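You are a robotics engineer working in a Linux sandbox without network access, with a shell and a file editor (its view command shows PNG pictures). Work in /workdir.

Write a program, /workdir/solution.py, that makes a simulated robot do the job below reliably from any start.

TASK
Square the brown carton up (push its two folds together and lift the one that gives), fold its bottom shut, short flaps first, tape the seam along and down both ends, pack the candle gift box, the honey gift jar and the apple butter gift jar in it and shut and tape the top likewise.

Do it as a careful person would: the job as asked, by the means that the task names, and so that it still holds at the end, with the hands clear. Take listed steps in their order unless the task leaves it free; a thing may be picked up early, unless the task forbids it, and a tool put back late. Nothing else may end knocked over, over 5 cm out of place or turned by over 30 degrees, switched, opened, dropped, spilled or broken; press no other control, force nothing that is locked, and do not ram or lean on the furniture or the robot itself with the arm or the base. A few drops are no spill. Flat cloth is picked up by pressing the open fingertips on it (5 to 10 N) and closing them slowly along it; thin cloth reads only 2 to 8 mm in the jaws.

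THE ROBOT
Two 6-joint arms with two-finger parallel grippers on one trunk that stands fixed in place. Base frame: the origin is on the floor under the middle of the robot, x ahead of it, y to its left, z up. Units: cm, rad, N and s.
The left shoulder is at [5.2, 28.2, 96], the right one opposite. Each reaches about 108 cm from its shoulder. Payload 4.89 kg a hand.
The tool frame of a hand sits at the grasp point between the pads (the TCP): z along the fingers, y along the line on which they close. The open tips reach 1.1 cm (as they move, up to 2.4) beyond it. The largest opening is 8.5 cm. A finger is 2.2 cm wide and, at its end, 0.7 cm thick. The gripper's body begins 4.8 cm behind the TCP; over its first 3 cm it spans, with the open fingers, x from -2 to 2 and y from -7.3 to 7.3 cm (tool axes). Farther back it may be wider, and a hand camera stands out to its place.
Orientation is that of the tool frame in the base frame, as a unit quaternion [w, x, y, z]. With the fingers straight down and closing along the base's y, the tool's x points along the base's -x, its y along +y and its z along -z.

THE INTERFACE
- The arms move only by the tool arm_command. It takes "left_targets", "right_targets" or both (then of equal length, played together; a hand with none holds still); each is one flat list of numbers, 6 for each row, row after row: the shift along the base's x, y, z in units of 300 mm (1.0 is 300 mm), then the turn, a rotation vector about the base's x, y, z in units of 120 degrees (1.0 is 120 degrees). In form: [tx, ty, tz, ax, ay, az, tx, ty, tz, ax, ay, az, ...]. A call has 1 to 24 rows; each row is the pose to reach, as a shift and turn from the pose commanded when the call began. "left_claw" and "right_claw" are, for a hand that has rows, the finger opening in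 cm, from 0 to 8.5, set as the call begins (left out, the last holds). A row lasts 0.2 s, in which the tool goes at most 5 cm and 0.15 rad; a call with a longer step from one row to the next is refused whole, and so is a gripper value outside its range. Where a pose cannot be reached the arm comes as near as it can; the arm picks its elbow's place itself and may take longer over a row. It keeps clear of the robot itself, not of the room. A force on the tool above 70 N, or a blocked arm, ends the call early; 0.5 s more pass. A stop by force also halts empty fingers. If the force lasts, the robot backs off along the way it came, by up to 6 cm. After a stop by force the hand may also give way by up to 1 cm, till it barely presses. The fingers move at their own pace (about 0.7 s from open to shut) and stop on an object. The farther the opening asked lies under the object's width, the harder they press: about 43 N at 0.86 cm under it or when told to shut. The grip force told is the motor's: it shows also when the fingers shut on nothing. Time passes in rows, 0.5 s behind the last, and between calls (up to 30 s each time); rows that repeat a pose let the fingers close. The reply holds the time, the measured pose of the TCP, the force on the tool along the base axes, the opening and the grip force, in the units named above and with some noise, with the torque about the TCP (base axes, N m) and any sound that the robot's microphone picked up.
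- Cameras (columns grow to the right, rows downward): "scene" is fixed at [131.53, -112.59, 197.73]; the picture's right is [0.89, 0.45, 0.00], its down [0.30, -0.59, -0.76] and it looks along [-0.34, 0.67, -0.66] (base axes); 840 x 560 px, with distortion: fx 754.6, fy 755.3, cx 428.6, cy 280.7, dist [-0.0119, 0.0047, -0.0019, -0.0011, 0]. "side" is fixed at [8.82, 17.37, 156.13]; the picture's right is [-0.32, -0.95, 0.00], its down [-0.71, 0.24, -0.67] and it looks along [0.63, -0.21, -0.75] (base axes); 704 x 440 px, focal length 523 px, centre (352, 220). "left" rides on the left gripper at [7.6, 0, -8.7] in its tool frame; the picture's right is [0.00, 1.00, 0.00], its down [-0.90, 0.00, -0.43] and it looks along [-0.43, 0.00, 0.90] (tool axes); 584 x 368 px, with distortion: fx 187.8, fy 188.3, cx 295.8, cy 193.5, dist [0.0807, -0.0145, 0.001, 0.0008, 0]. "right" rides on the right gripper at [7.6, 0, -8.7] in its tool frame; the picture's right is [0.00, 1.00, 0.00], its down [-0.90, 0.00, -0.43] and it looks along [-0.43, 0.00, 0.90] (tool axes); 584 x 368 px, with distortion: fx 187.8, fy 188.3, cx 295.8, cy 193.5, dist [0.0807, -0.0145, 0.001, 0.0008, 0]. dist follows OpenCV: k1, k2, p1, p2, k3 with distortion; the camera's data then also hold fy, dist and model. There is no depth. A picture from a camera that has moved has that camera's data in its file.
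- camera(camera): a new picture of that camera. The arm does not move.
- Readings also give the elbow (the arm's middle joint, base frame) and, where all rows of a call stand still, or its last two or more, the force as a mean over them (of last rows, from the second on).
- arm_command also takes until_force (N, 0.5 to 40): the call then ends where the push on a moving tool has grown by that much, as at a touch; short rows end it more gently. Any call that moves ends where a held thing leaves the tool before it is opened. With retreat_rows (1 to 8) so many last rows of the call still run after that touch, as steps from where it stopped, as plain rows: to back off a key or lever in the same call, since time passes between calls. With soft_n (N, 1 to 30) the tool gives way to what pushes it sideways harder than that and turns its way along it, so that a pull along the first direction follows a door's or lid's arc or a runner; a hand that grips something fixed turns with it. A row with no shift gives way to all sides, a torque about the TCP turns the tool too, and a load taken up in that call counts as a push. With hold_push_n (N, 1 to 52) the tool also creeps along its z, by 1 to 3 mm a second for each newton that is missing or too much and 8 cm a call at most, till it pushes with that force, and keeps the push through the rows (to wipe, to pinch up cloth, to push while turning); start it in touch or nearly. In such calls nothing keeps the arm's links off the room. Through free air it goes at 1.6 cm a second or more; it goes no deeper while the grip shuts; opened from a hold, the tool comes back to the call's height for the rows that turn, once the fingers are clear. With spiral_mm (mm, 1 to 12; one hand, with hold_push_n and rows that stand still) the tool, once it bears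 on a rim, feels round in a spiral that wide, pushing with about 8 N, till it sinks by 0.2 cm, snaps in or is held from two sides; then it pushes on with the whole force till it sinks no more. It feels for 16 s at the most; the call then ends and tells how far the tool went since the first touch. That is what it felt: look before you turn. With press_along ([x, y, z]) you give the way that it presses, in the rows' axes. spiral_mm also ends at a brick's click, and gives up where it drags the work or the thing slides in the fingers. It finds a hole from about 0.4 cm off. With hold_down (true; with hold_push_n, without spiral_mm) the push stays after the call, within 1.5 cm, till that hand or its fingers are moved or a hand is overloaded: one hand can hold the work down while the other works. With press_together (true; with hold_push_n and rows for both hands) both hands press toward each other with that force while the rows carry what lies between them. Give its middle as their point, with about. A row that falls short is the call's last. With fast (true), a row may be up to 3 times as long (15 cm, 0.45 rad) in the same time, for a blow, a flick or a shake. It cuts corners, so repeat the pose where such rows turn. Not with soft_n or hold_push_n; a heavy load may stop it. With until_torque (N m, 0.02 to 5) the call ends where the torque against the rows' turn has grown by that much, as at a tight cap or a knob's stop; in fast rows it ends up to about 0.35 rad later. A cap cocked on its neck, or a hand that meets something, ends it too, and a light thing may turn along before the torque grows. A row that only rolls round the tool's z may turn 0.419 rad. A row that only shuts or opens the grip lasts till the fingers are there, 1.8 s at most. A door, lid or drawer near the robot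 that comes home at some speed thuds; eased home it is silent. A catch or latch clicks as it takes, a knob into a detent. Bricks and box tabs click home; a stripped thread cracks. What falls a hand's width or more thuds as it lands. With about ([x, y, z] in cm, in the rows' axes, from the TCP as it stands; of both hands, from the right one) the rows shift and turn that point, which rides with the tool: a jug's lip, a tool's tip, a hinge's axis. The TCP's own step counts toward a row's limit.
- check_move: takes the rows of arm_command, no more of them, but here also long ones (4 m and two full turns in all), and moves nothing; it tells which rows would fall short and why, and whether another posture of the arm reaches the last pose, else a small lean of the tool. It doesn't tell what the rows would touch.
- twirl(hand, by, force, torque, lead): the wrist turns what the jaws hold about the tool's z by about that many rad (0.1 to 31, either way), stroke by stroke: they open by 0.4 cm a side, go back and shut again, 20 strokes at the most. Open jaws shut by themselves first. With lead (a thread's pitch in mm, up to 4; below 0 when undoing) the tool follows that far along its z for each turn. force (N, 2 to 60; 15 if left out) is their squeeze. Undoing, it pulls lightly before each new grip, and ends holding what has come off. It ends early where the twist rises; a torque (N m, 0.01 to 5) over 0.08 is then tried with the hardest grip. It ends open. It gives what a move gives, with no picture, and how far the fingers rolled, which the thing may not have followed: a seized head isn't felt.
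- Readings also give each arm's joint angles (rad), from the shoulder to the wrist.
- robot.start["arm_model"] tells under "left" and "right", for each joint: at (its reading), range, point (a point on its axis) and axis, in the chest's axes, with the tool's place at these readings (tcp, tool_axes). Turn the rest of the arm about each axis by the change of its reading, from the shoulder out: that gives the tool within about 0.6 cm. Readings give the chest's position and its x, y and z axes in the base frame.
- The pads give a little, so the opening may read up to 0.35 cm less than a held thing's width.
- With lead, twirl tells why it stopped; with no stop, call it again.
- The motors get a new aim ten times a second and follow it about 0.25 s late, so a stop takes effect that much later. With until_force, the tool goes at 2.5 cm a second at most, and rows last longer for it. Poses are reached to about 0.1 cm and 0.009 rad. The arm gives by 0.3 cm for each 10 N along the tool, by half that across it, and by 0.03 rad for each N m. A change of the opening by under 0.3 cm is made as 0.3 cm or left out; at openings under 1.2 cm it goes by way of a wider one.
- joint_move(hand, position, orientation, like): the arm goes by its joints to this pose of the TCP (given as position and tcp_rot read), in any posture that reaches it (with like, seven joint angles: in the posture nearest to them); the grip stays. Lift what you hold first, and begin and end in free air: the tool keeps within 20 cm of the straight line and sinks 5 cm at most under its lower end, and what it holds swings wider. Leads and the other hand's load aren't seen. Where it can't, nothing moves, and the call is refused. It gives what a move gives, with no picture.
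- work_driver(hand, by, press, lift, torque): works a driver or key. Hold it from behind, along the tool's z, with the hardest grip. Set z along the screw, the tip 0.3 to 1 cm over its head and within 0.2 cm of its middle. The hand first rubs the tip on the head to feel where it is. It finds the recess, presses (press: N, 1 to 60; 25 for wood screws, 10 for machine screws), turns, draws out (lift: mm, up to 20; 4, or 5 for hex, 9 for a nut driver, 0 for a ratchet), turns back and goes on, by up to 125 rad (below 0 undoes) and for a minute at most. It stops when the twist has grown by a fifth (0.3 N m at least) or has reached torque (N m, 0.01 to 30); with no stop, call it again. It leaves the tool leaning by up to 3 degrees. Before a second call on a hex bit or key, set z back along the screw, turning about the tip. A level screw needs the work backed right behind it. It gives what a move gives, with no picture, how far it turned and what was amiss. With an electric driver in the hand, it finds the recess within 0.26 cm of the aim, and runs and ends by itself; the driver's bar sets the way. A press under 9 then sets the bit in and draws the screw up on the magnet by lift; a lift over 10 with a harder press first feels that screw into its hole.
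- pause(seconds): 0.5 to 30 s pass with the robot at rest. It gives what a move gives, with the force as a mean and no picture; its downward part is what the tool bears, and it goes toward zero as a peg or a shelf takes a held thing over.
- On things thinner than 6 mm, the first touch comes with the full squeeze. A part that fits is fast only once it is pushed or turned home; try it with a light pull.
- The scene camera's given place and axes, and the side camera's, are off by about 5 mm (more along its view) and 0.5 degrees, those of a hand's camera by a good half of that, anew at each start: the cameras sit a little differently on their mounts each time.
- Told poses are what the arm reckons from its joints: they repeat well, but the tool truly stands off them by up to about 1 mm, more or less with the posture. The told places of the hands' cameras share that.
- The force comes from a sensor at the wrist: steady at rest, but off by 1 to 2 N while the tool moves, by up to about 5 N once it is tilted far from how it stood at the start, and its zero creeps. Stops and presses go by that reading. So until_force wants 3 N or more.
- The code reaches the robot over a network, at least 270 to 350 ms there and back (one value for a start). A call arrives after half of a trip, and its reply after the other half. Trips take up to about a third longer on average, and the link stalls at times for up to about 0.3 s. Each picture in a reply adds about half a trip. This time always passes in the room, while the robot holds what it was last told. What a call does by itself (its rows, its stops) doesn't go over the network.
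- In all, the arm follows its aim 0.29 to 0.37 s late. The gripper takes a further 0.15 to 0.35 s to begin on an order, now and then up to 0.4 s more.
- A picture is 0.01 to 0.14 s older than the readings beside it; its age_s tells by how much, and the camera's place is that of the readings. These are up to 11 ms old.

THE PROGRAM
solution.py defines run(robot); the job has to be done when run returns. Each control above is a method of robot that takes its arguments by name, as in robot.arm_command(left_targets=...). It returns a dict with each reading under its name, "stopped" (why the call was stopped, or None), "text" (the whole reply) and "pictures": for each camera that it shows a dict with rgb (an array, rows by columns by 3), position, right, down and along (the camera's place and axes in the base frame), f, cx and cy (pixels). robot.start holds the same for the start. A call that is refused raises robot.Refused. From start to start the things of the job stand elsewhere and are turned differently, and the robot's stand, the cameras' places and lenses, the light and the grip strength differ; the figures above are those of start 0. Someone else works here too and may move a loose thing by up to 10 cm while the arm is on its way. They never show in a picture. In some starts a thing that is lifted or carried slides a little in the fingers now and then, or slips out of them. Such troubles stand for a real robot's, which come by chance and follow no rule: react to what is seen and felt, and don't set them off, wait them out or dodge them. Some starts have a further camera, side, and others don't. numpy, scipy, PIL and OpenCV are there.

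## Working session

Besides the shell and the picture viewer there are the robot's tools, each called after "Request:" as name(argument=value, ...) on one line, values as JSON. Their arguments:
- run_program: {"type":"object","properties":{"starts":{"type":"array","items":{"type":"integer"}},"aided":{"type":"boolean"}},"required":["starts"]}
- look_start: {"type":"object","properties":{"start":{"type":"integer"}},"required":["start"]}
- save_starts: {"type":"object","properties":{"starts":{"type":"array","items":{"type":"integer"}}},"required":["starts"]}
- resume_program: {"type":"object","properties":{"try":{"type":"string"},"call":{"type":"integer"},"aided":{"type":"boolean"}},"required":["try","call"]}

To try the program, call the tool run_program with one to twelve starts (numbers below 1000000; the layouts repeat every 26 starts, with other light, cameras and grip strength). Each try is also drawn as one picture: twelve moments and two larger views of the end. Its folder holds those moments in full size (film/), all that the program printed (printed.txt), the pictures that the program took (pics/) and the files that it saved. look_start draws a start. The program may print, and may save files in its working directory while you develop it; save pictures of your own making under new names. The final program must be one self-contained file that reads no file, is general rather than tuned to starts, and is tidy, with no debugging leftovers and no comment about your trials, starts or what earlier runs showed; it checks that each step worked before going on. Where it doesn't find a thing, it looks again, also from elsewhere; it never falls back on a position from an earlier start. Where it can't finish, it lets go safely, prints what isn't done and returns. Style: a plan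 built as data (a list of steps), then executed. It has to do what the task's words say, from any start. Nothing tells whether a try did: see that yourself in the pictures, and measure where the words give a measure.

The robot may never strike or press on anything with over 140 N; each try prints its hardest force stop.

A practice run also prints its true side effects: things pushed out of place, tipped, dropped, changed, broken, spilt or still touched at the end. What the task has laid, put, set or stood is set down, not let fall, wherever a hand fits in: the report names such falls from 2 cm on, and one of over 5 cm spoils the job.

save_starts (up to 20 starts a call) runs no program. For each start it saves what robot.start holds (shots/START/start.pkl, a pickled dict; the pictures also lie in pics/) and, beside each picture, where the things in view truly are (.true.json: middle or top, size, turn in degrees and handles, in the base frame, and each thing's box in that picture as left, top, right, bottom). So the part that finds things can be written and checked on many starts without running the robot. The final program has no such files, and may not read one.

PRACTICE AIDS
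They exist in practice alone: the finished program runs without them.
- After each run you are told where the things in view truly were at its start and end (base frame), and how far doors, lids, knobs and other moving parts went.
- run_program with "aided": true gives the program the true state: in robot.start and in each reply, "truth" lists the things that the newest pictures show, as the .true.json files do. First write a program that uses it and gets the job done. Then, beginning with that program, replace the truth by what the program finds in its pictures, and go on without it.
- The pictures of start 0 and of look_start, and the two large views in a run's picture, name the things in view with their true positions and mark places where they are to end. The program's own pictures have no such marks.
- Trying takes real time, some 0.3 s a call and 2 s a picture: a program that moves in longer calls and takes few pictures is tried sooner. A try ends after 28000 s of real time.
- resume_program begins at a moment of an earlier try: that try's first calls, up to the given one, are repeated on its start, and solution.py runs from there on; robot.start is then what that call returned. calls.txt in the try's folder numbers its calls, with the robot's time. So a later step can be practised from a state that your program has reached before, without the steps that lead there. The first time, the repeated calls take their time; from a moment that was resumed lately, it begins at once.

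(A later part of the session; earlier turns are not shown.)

View /workdir/tmp/bot.png

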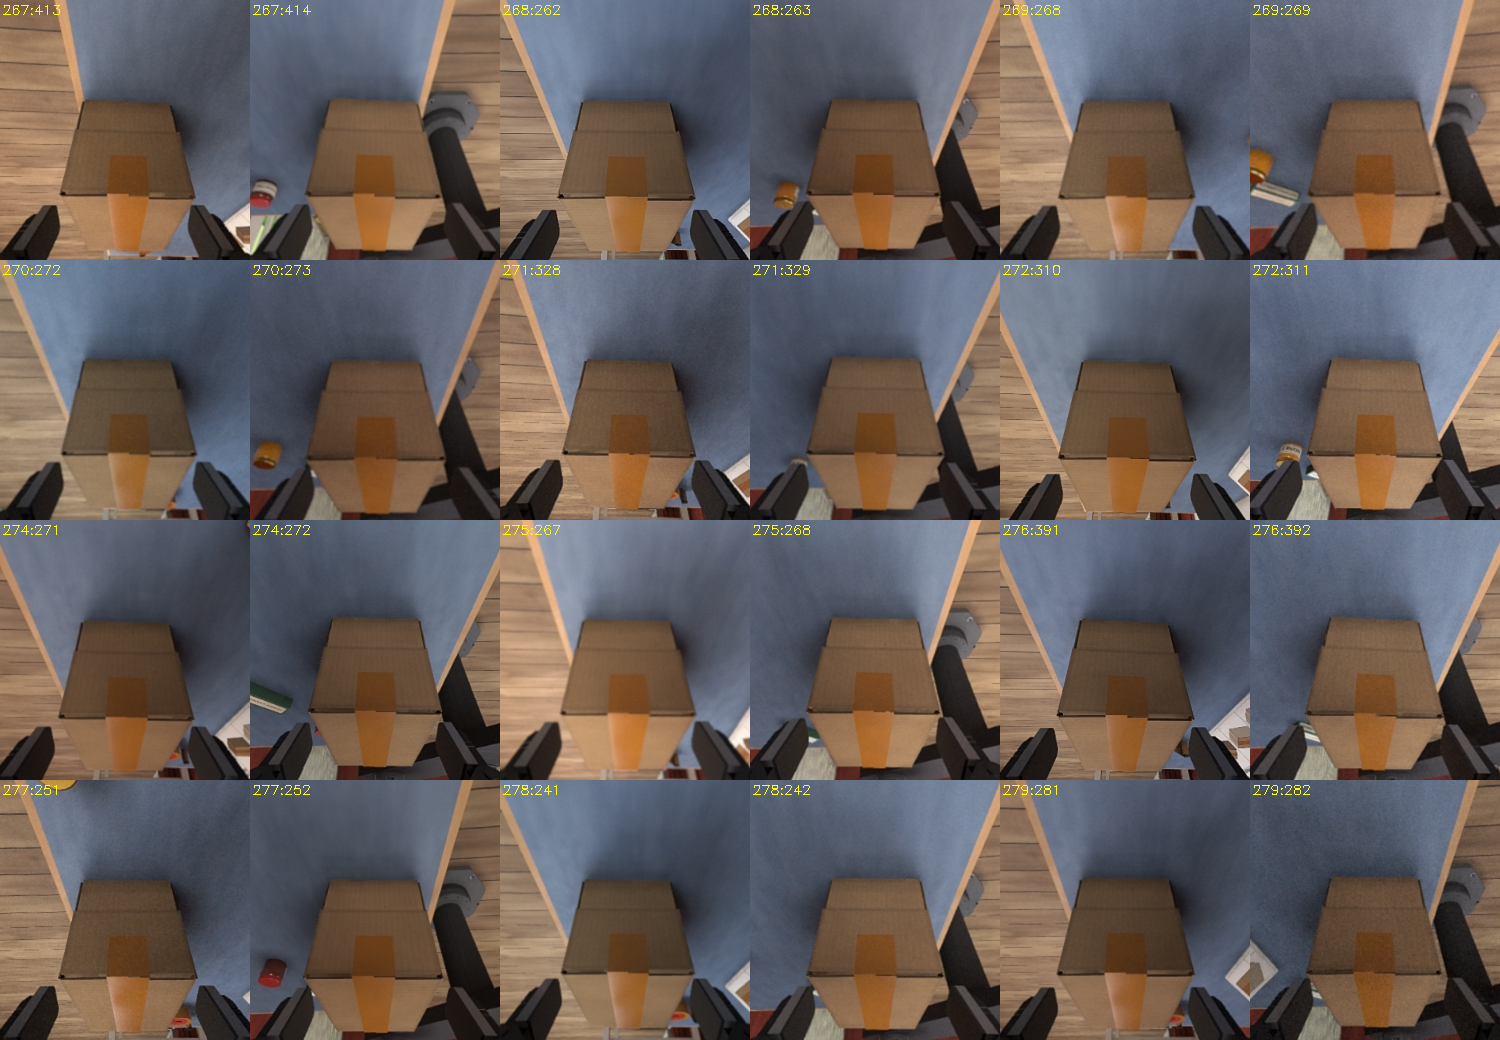

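View /workdir/tmp/top.png

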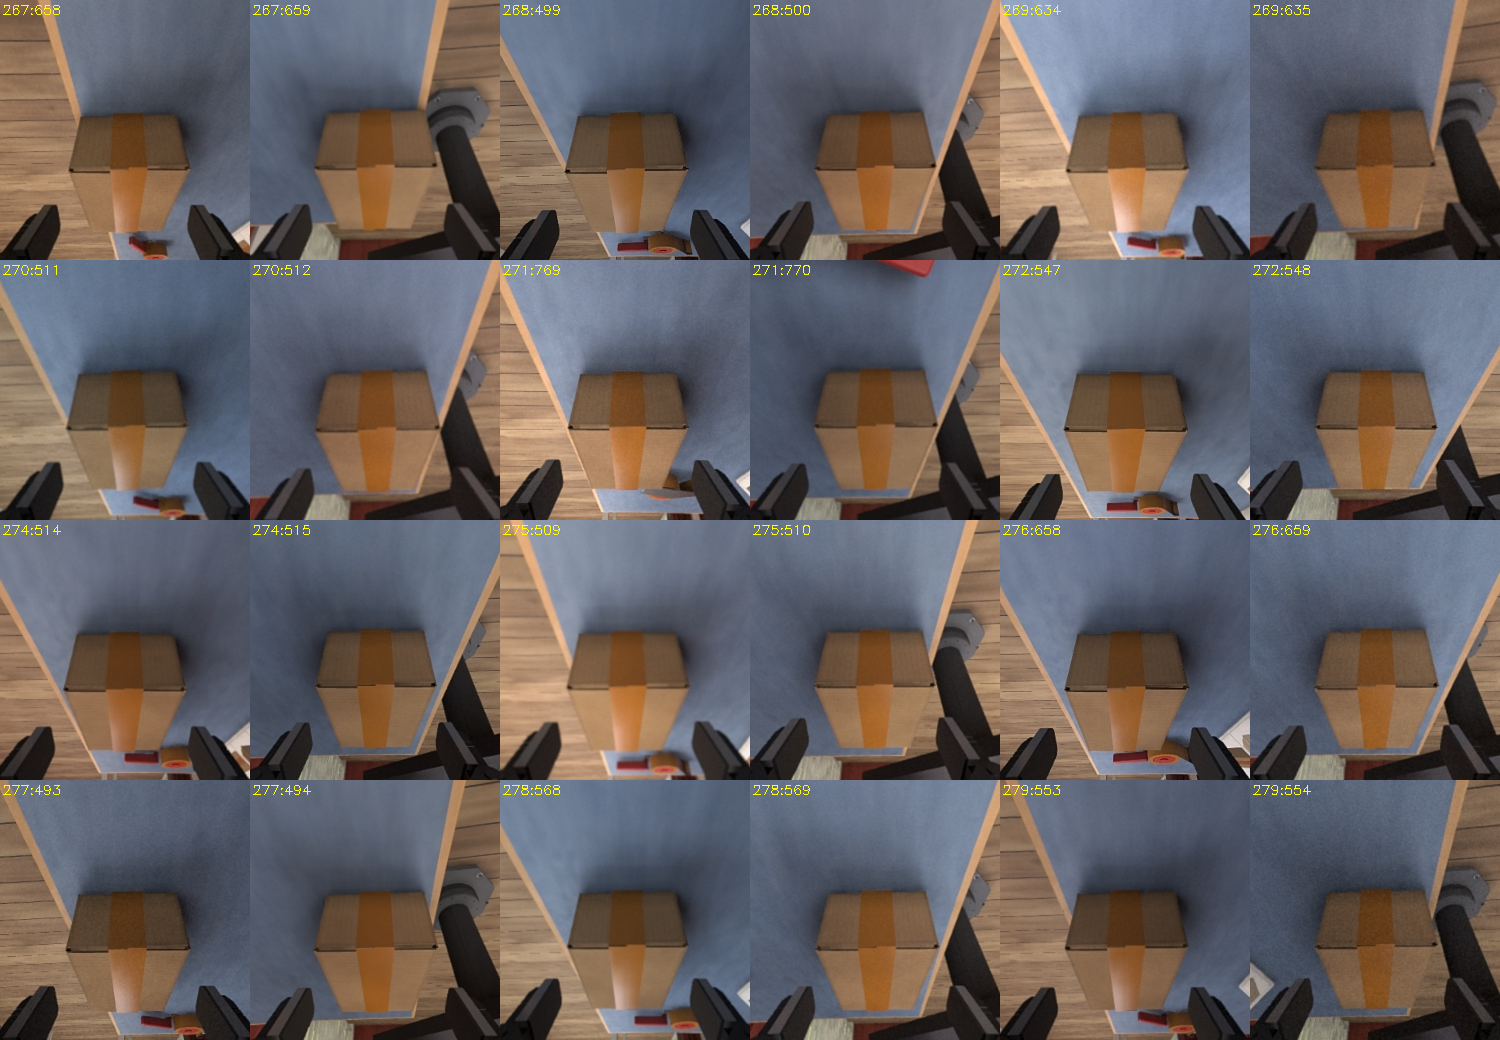

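View /workdir/tmp/in.png

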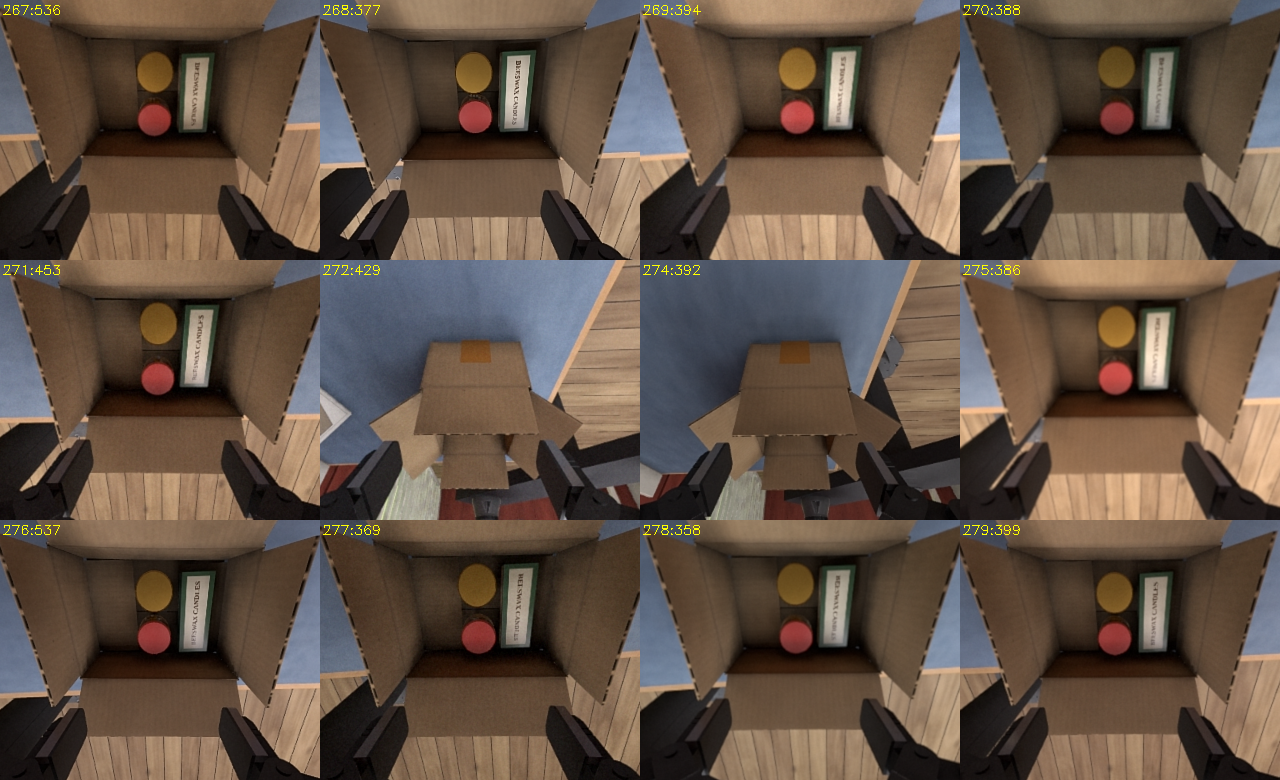

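View /workdir/tmp/end.png

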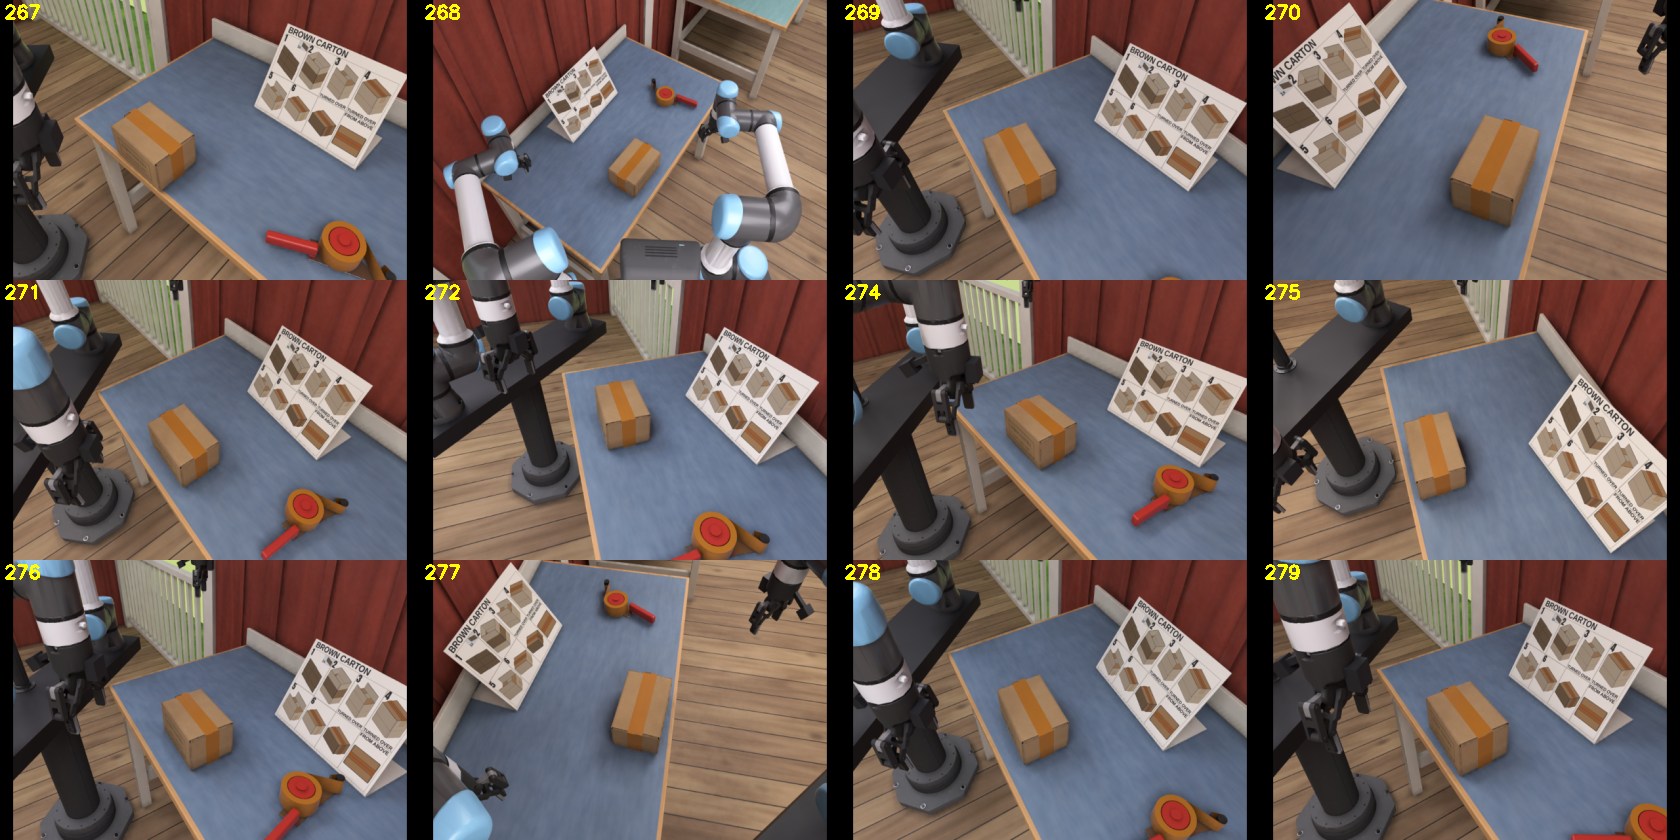

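```bash
cd /workdir; ls runs/125_start272/pics/*.png | awk -F/ '{print $NF}' | sort -n | awk -F_ '$1>=410 && $1<=432' | tr '\n' ' '; echo; ls runs/125_start274/pics/*.png | awk -F/ '{print $NF}' | sort -n | awk -F_ '$1>=375 && $1<=395' | tr '\n' ' '; echo;  ls runs/125_start269/pics/*.png | awk -F/ '{print $NF}' | sort -n | awk -F_ '$1>=425' | tr '\n' ' '
python3 - <<'E'
import glob,cv2,os,numpy as np
def num(f): return int(os.path.basename(f).split('_')[0])
ims=[]
for s,lo,hi in ((272,0,429),(274,0,392)):
    fs=[f for f in sorted(glob.glob(f'/workdir/runs/125_start{s}/pics/*.png'),key=num) if num(f)<=hi][-4:]
    for f in fs:
        im=cv2.resize(cv2.imread(f),(380,240),interpolation=cv2.INTER_AREA); cv2.putText(im,f'{s}:{num(f)}',(2,14),0,.5,(0,255,255),1); ims.append(im)
fs=[f for f in sorted(glob.glob('/workdir/runs/125_start269/pics/*.png'),key=num) if 425<=num(f)<=590][:20]
for f in fs:
    im=cv2.resize(cv2.imread(f),(380,240),interpolation=cv2.INTER_AREA); cv2.putText(im,f'269:{num(f)}',(2,14),0,.5,(0,255,255),1); ims.append(im)
while len(ims)%4: ims.append(ims[0]*0)
cv2.imwrite('/workdir/tmp/a.png',np.vstack([np.hstack(ims[i:i+4]) for i in range(0,len(ims),4)]))
E
```

```text
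411_left.png 423_left.png 424_right.png 426_left.png 428_left.png 429_right.png 
386_left.png 387_right.png 389_left.png 391_left.png 392_right.png 
426_right.png 428_right.png 430_right.png 439_left.png 440_right.png 443_right.png 445_right.png 448_right.png 450_right.png 462_right.png 464_right.png 477_right.png 479_right.png 481_right.png 483_right.png 495_right.png 497_right.png 499_right.png 501_right.png 512_right.png 514_right.png 516_right.png 518_right.png 522_right.png 539_right.png 541_right.png 544_right.png 550_right.png 553_left.png 558_right.png 575_right.png 578_right.png 622_right.png 627_right.png 634_left.png 635_right.png 637_right.png 639_right.png 
```

View /workdir/tmp/a.png

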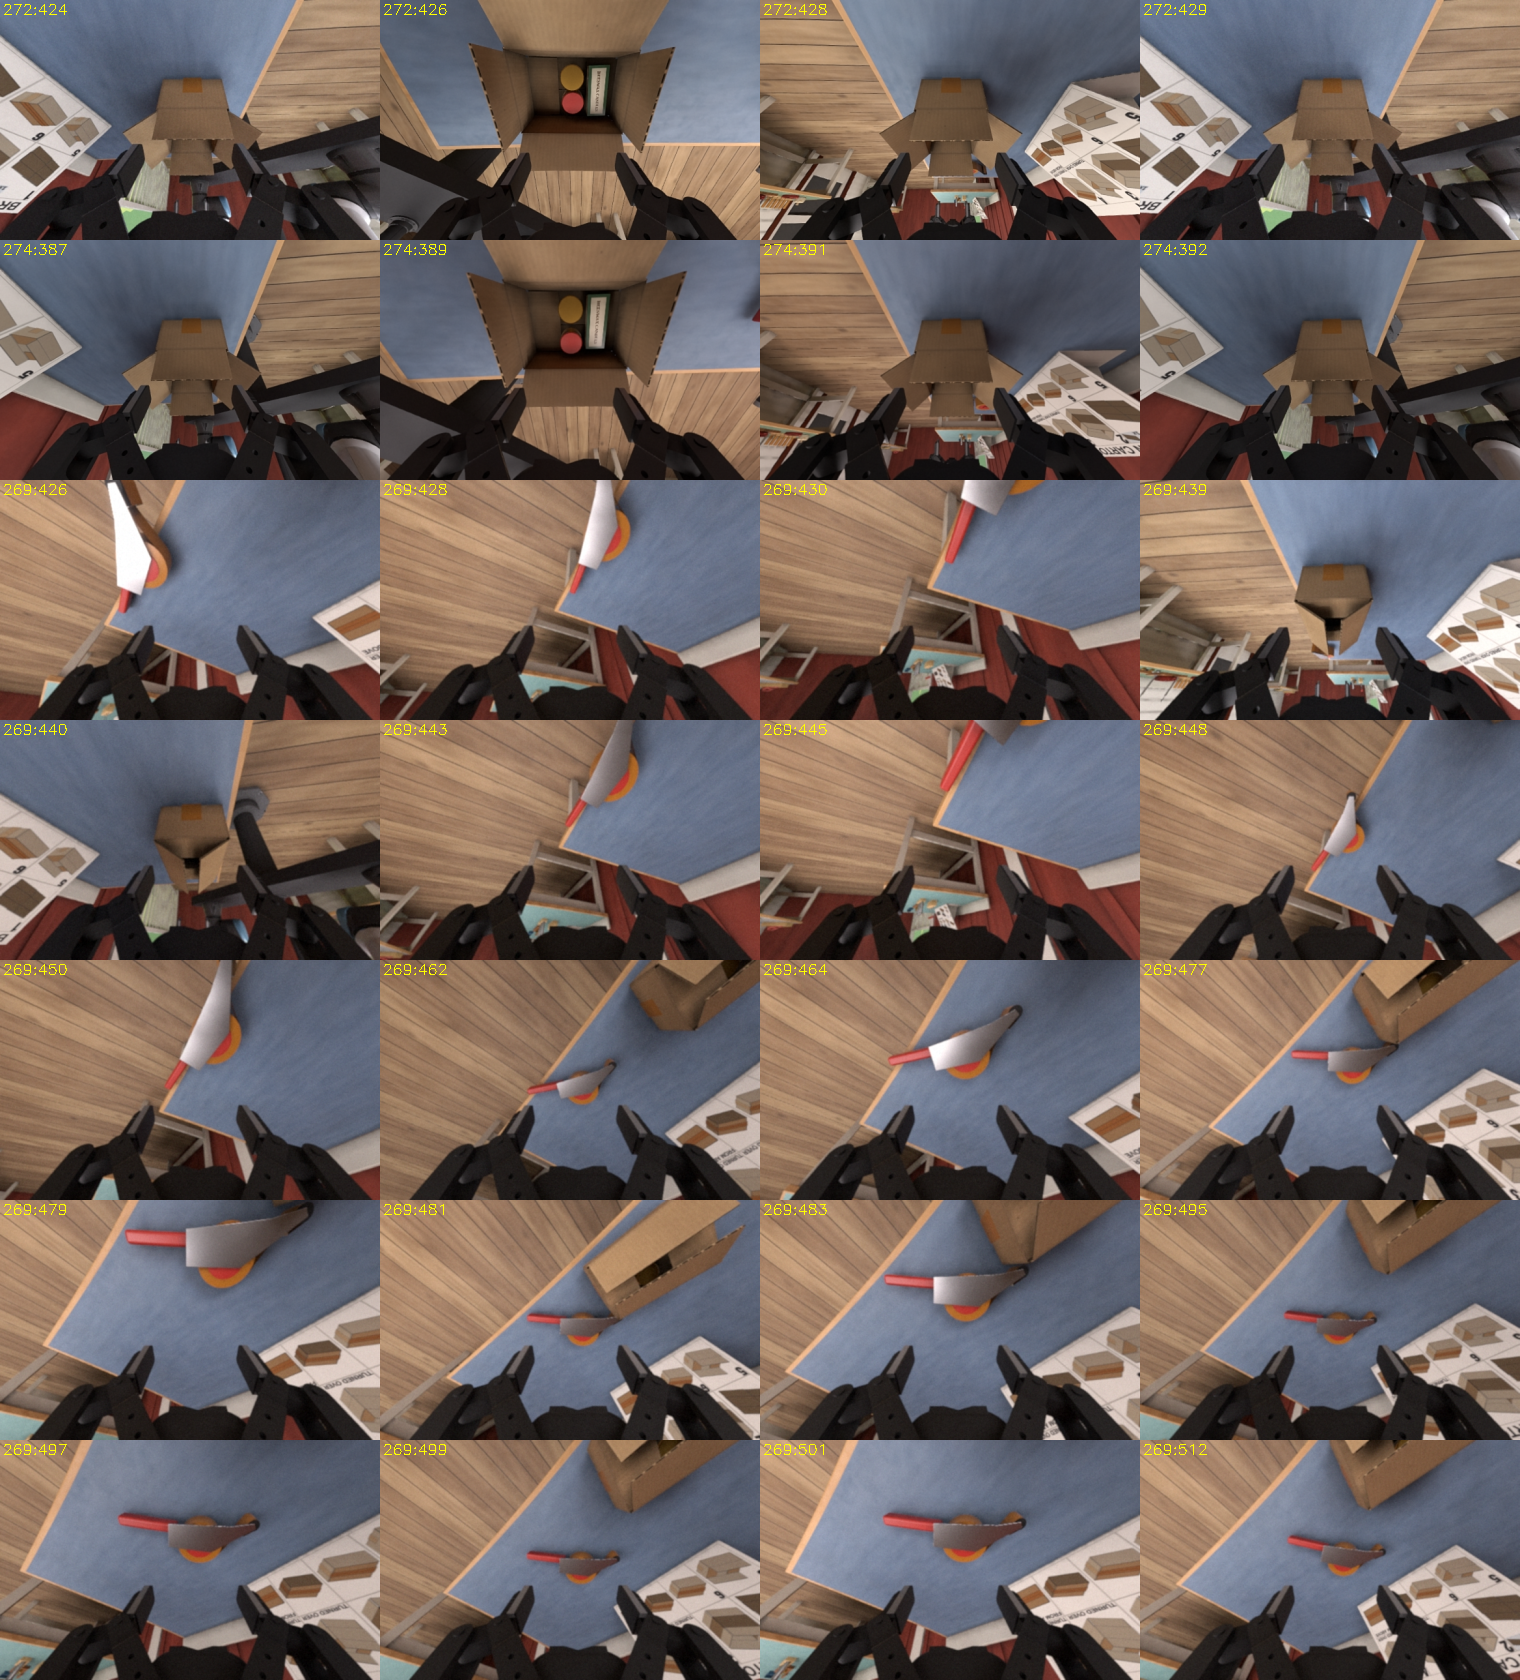

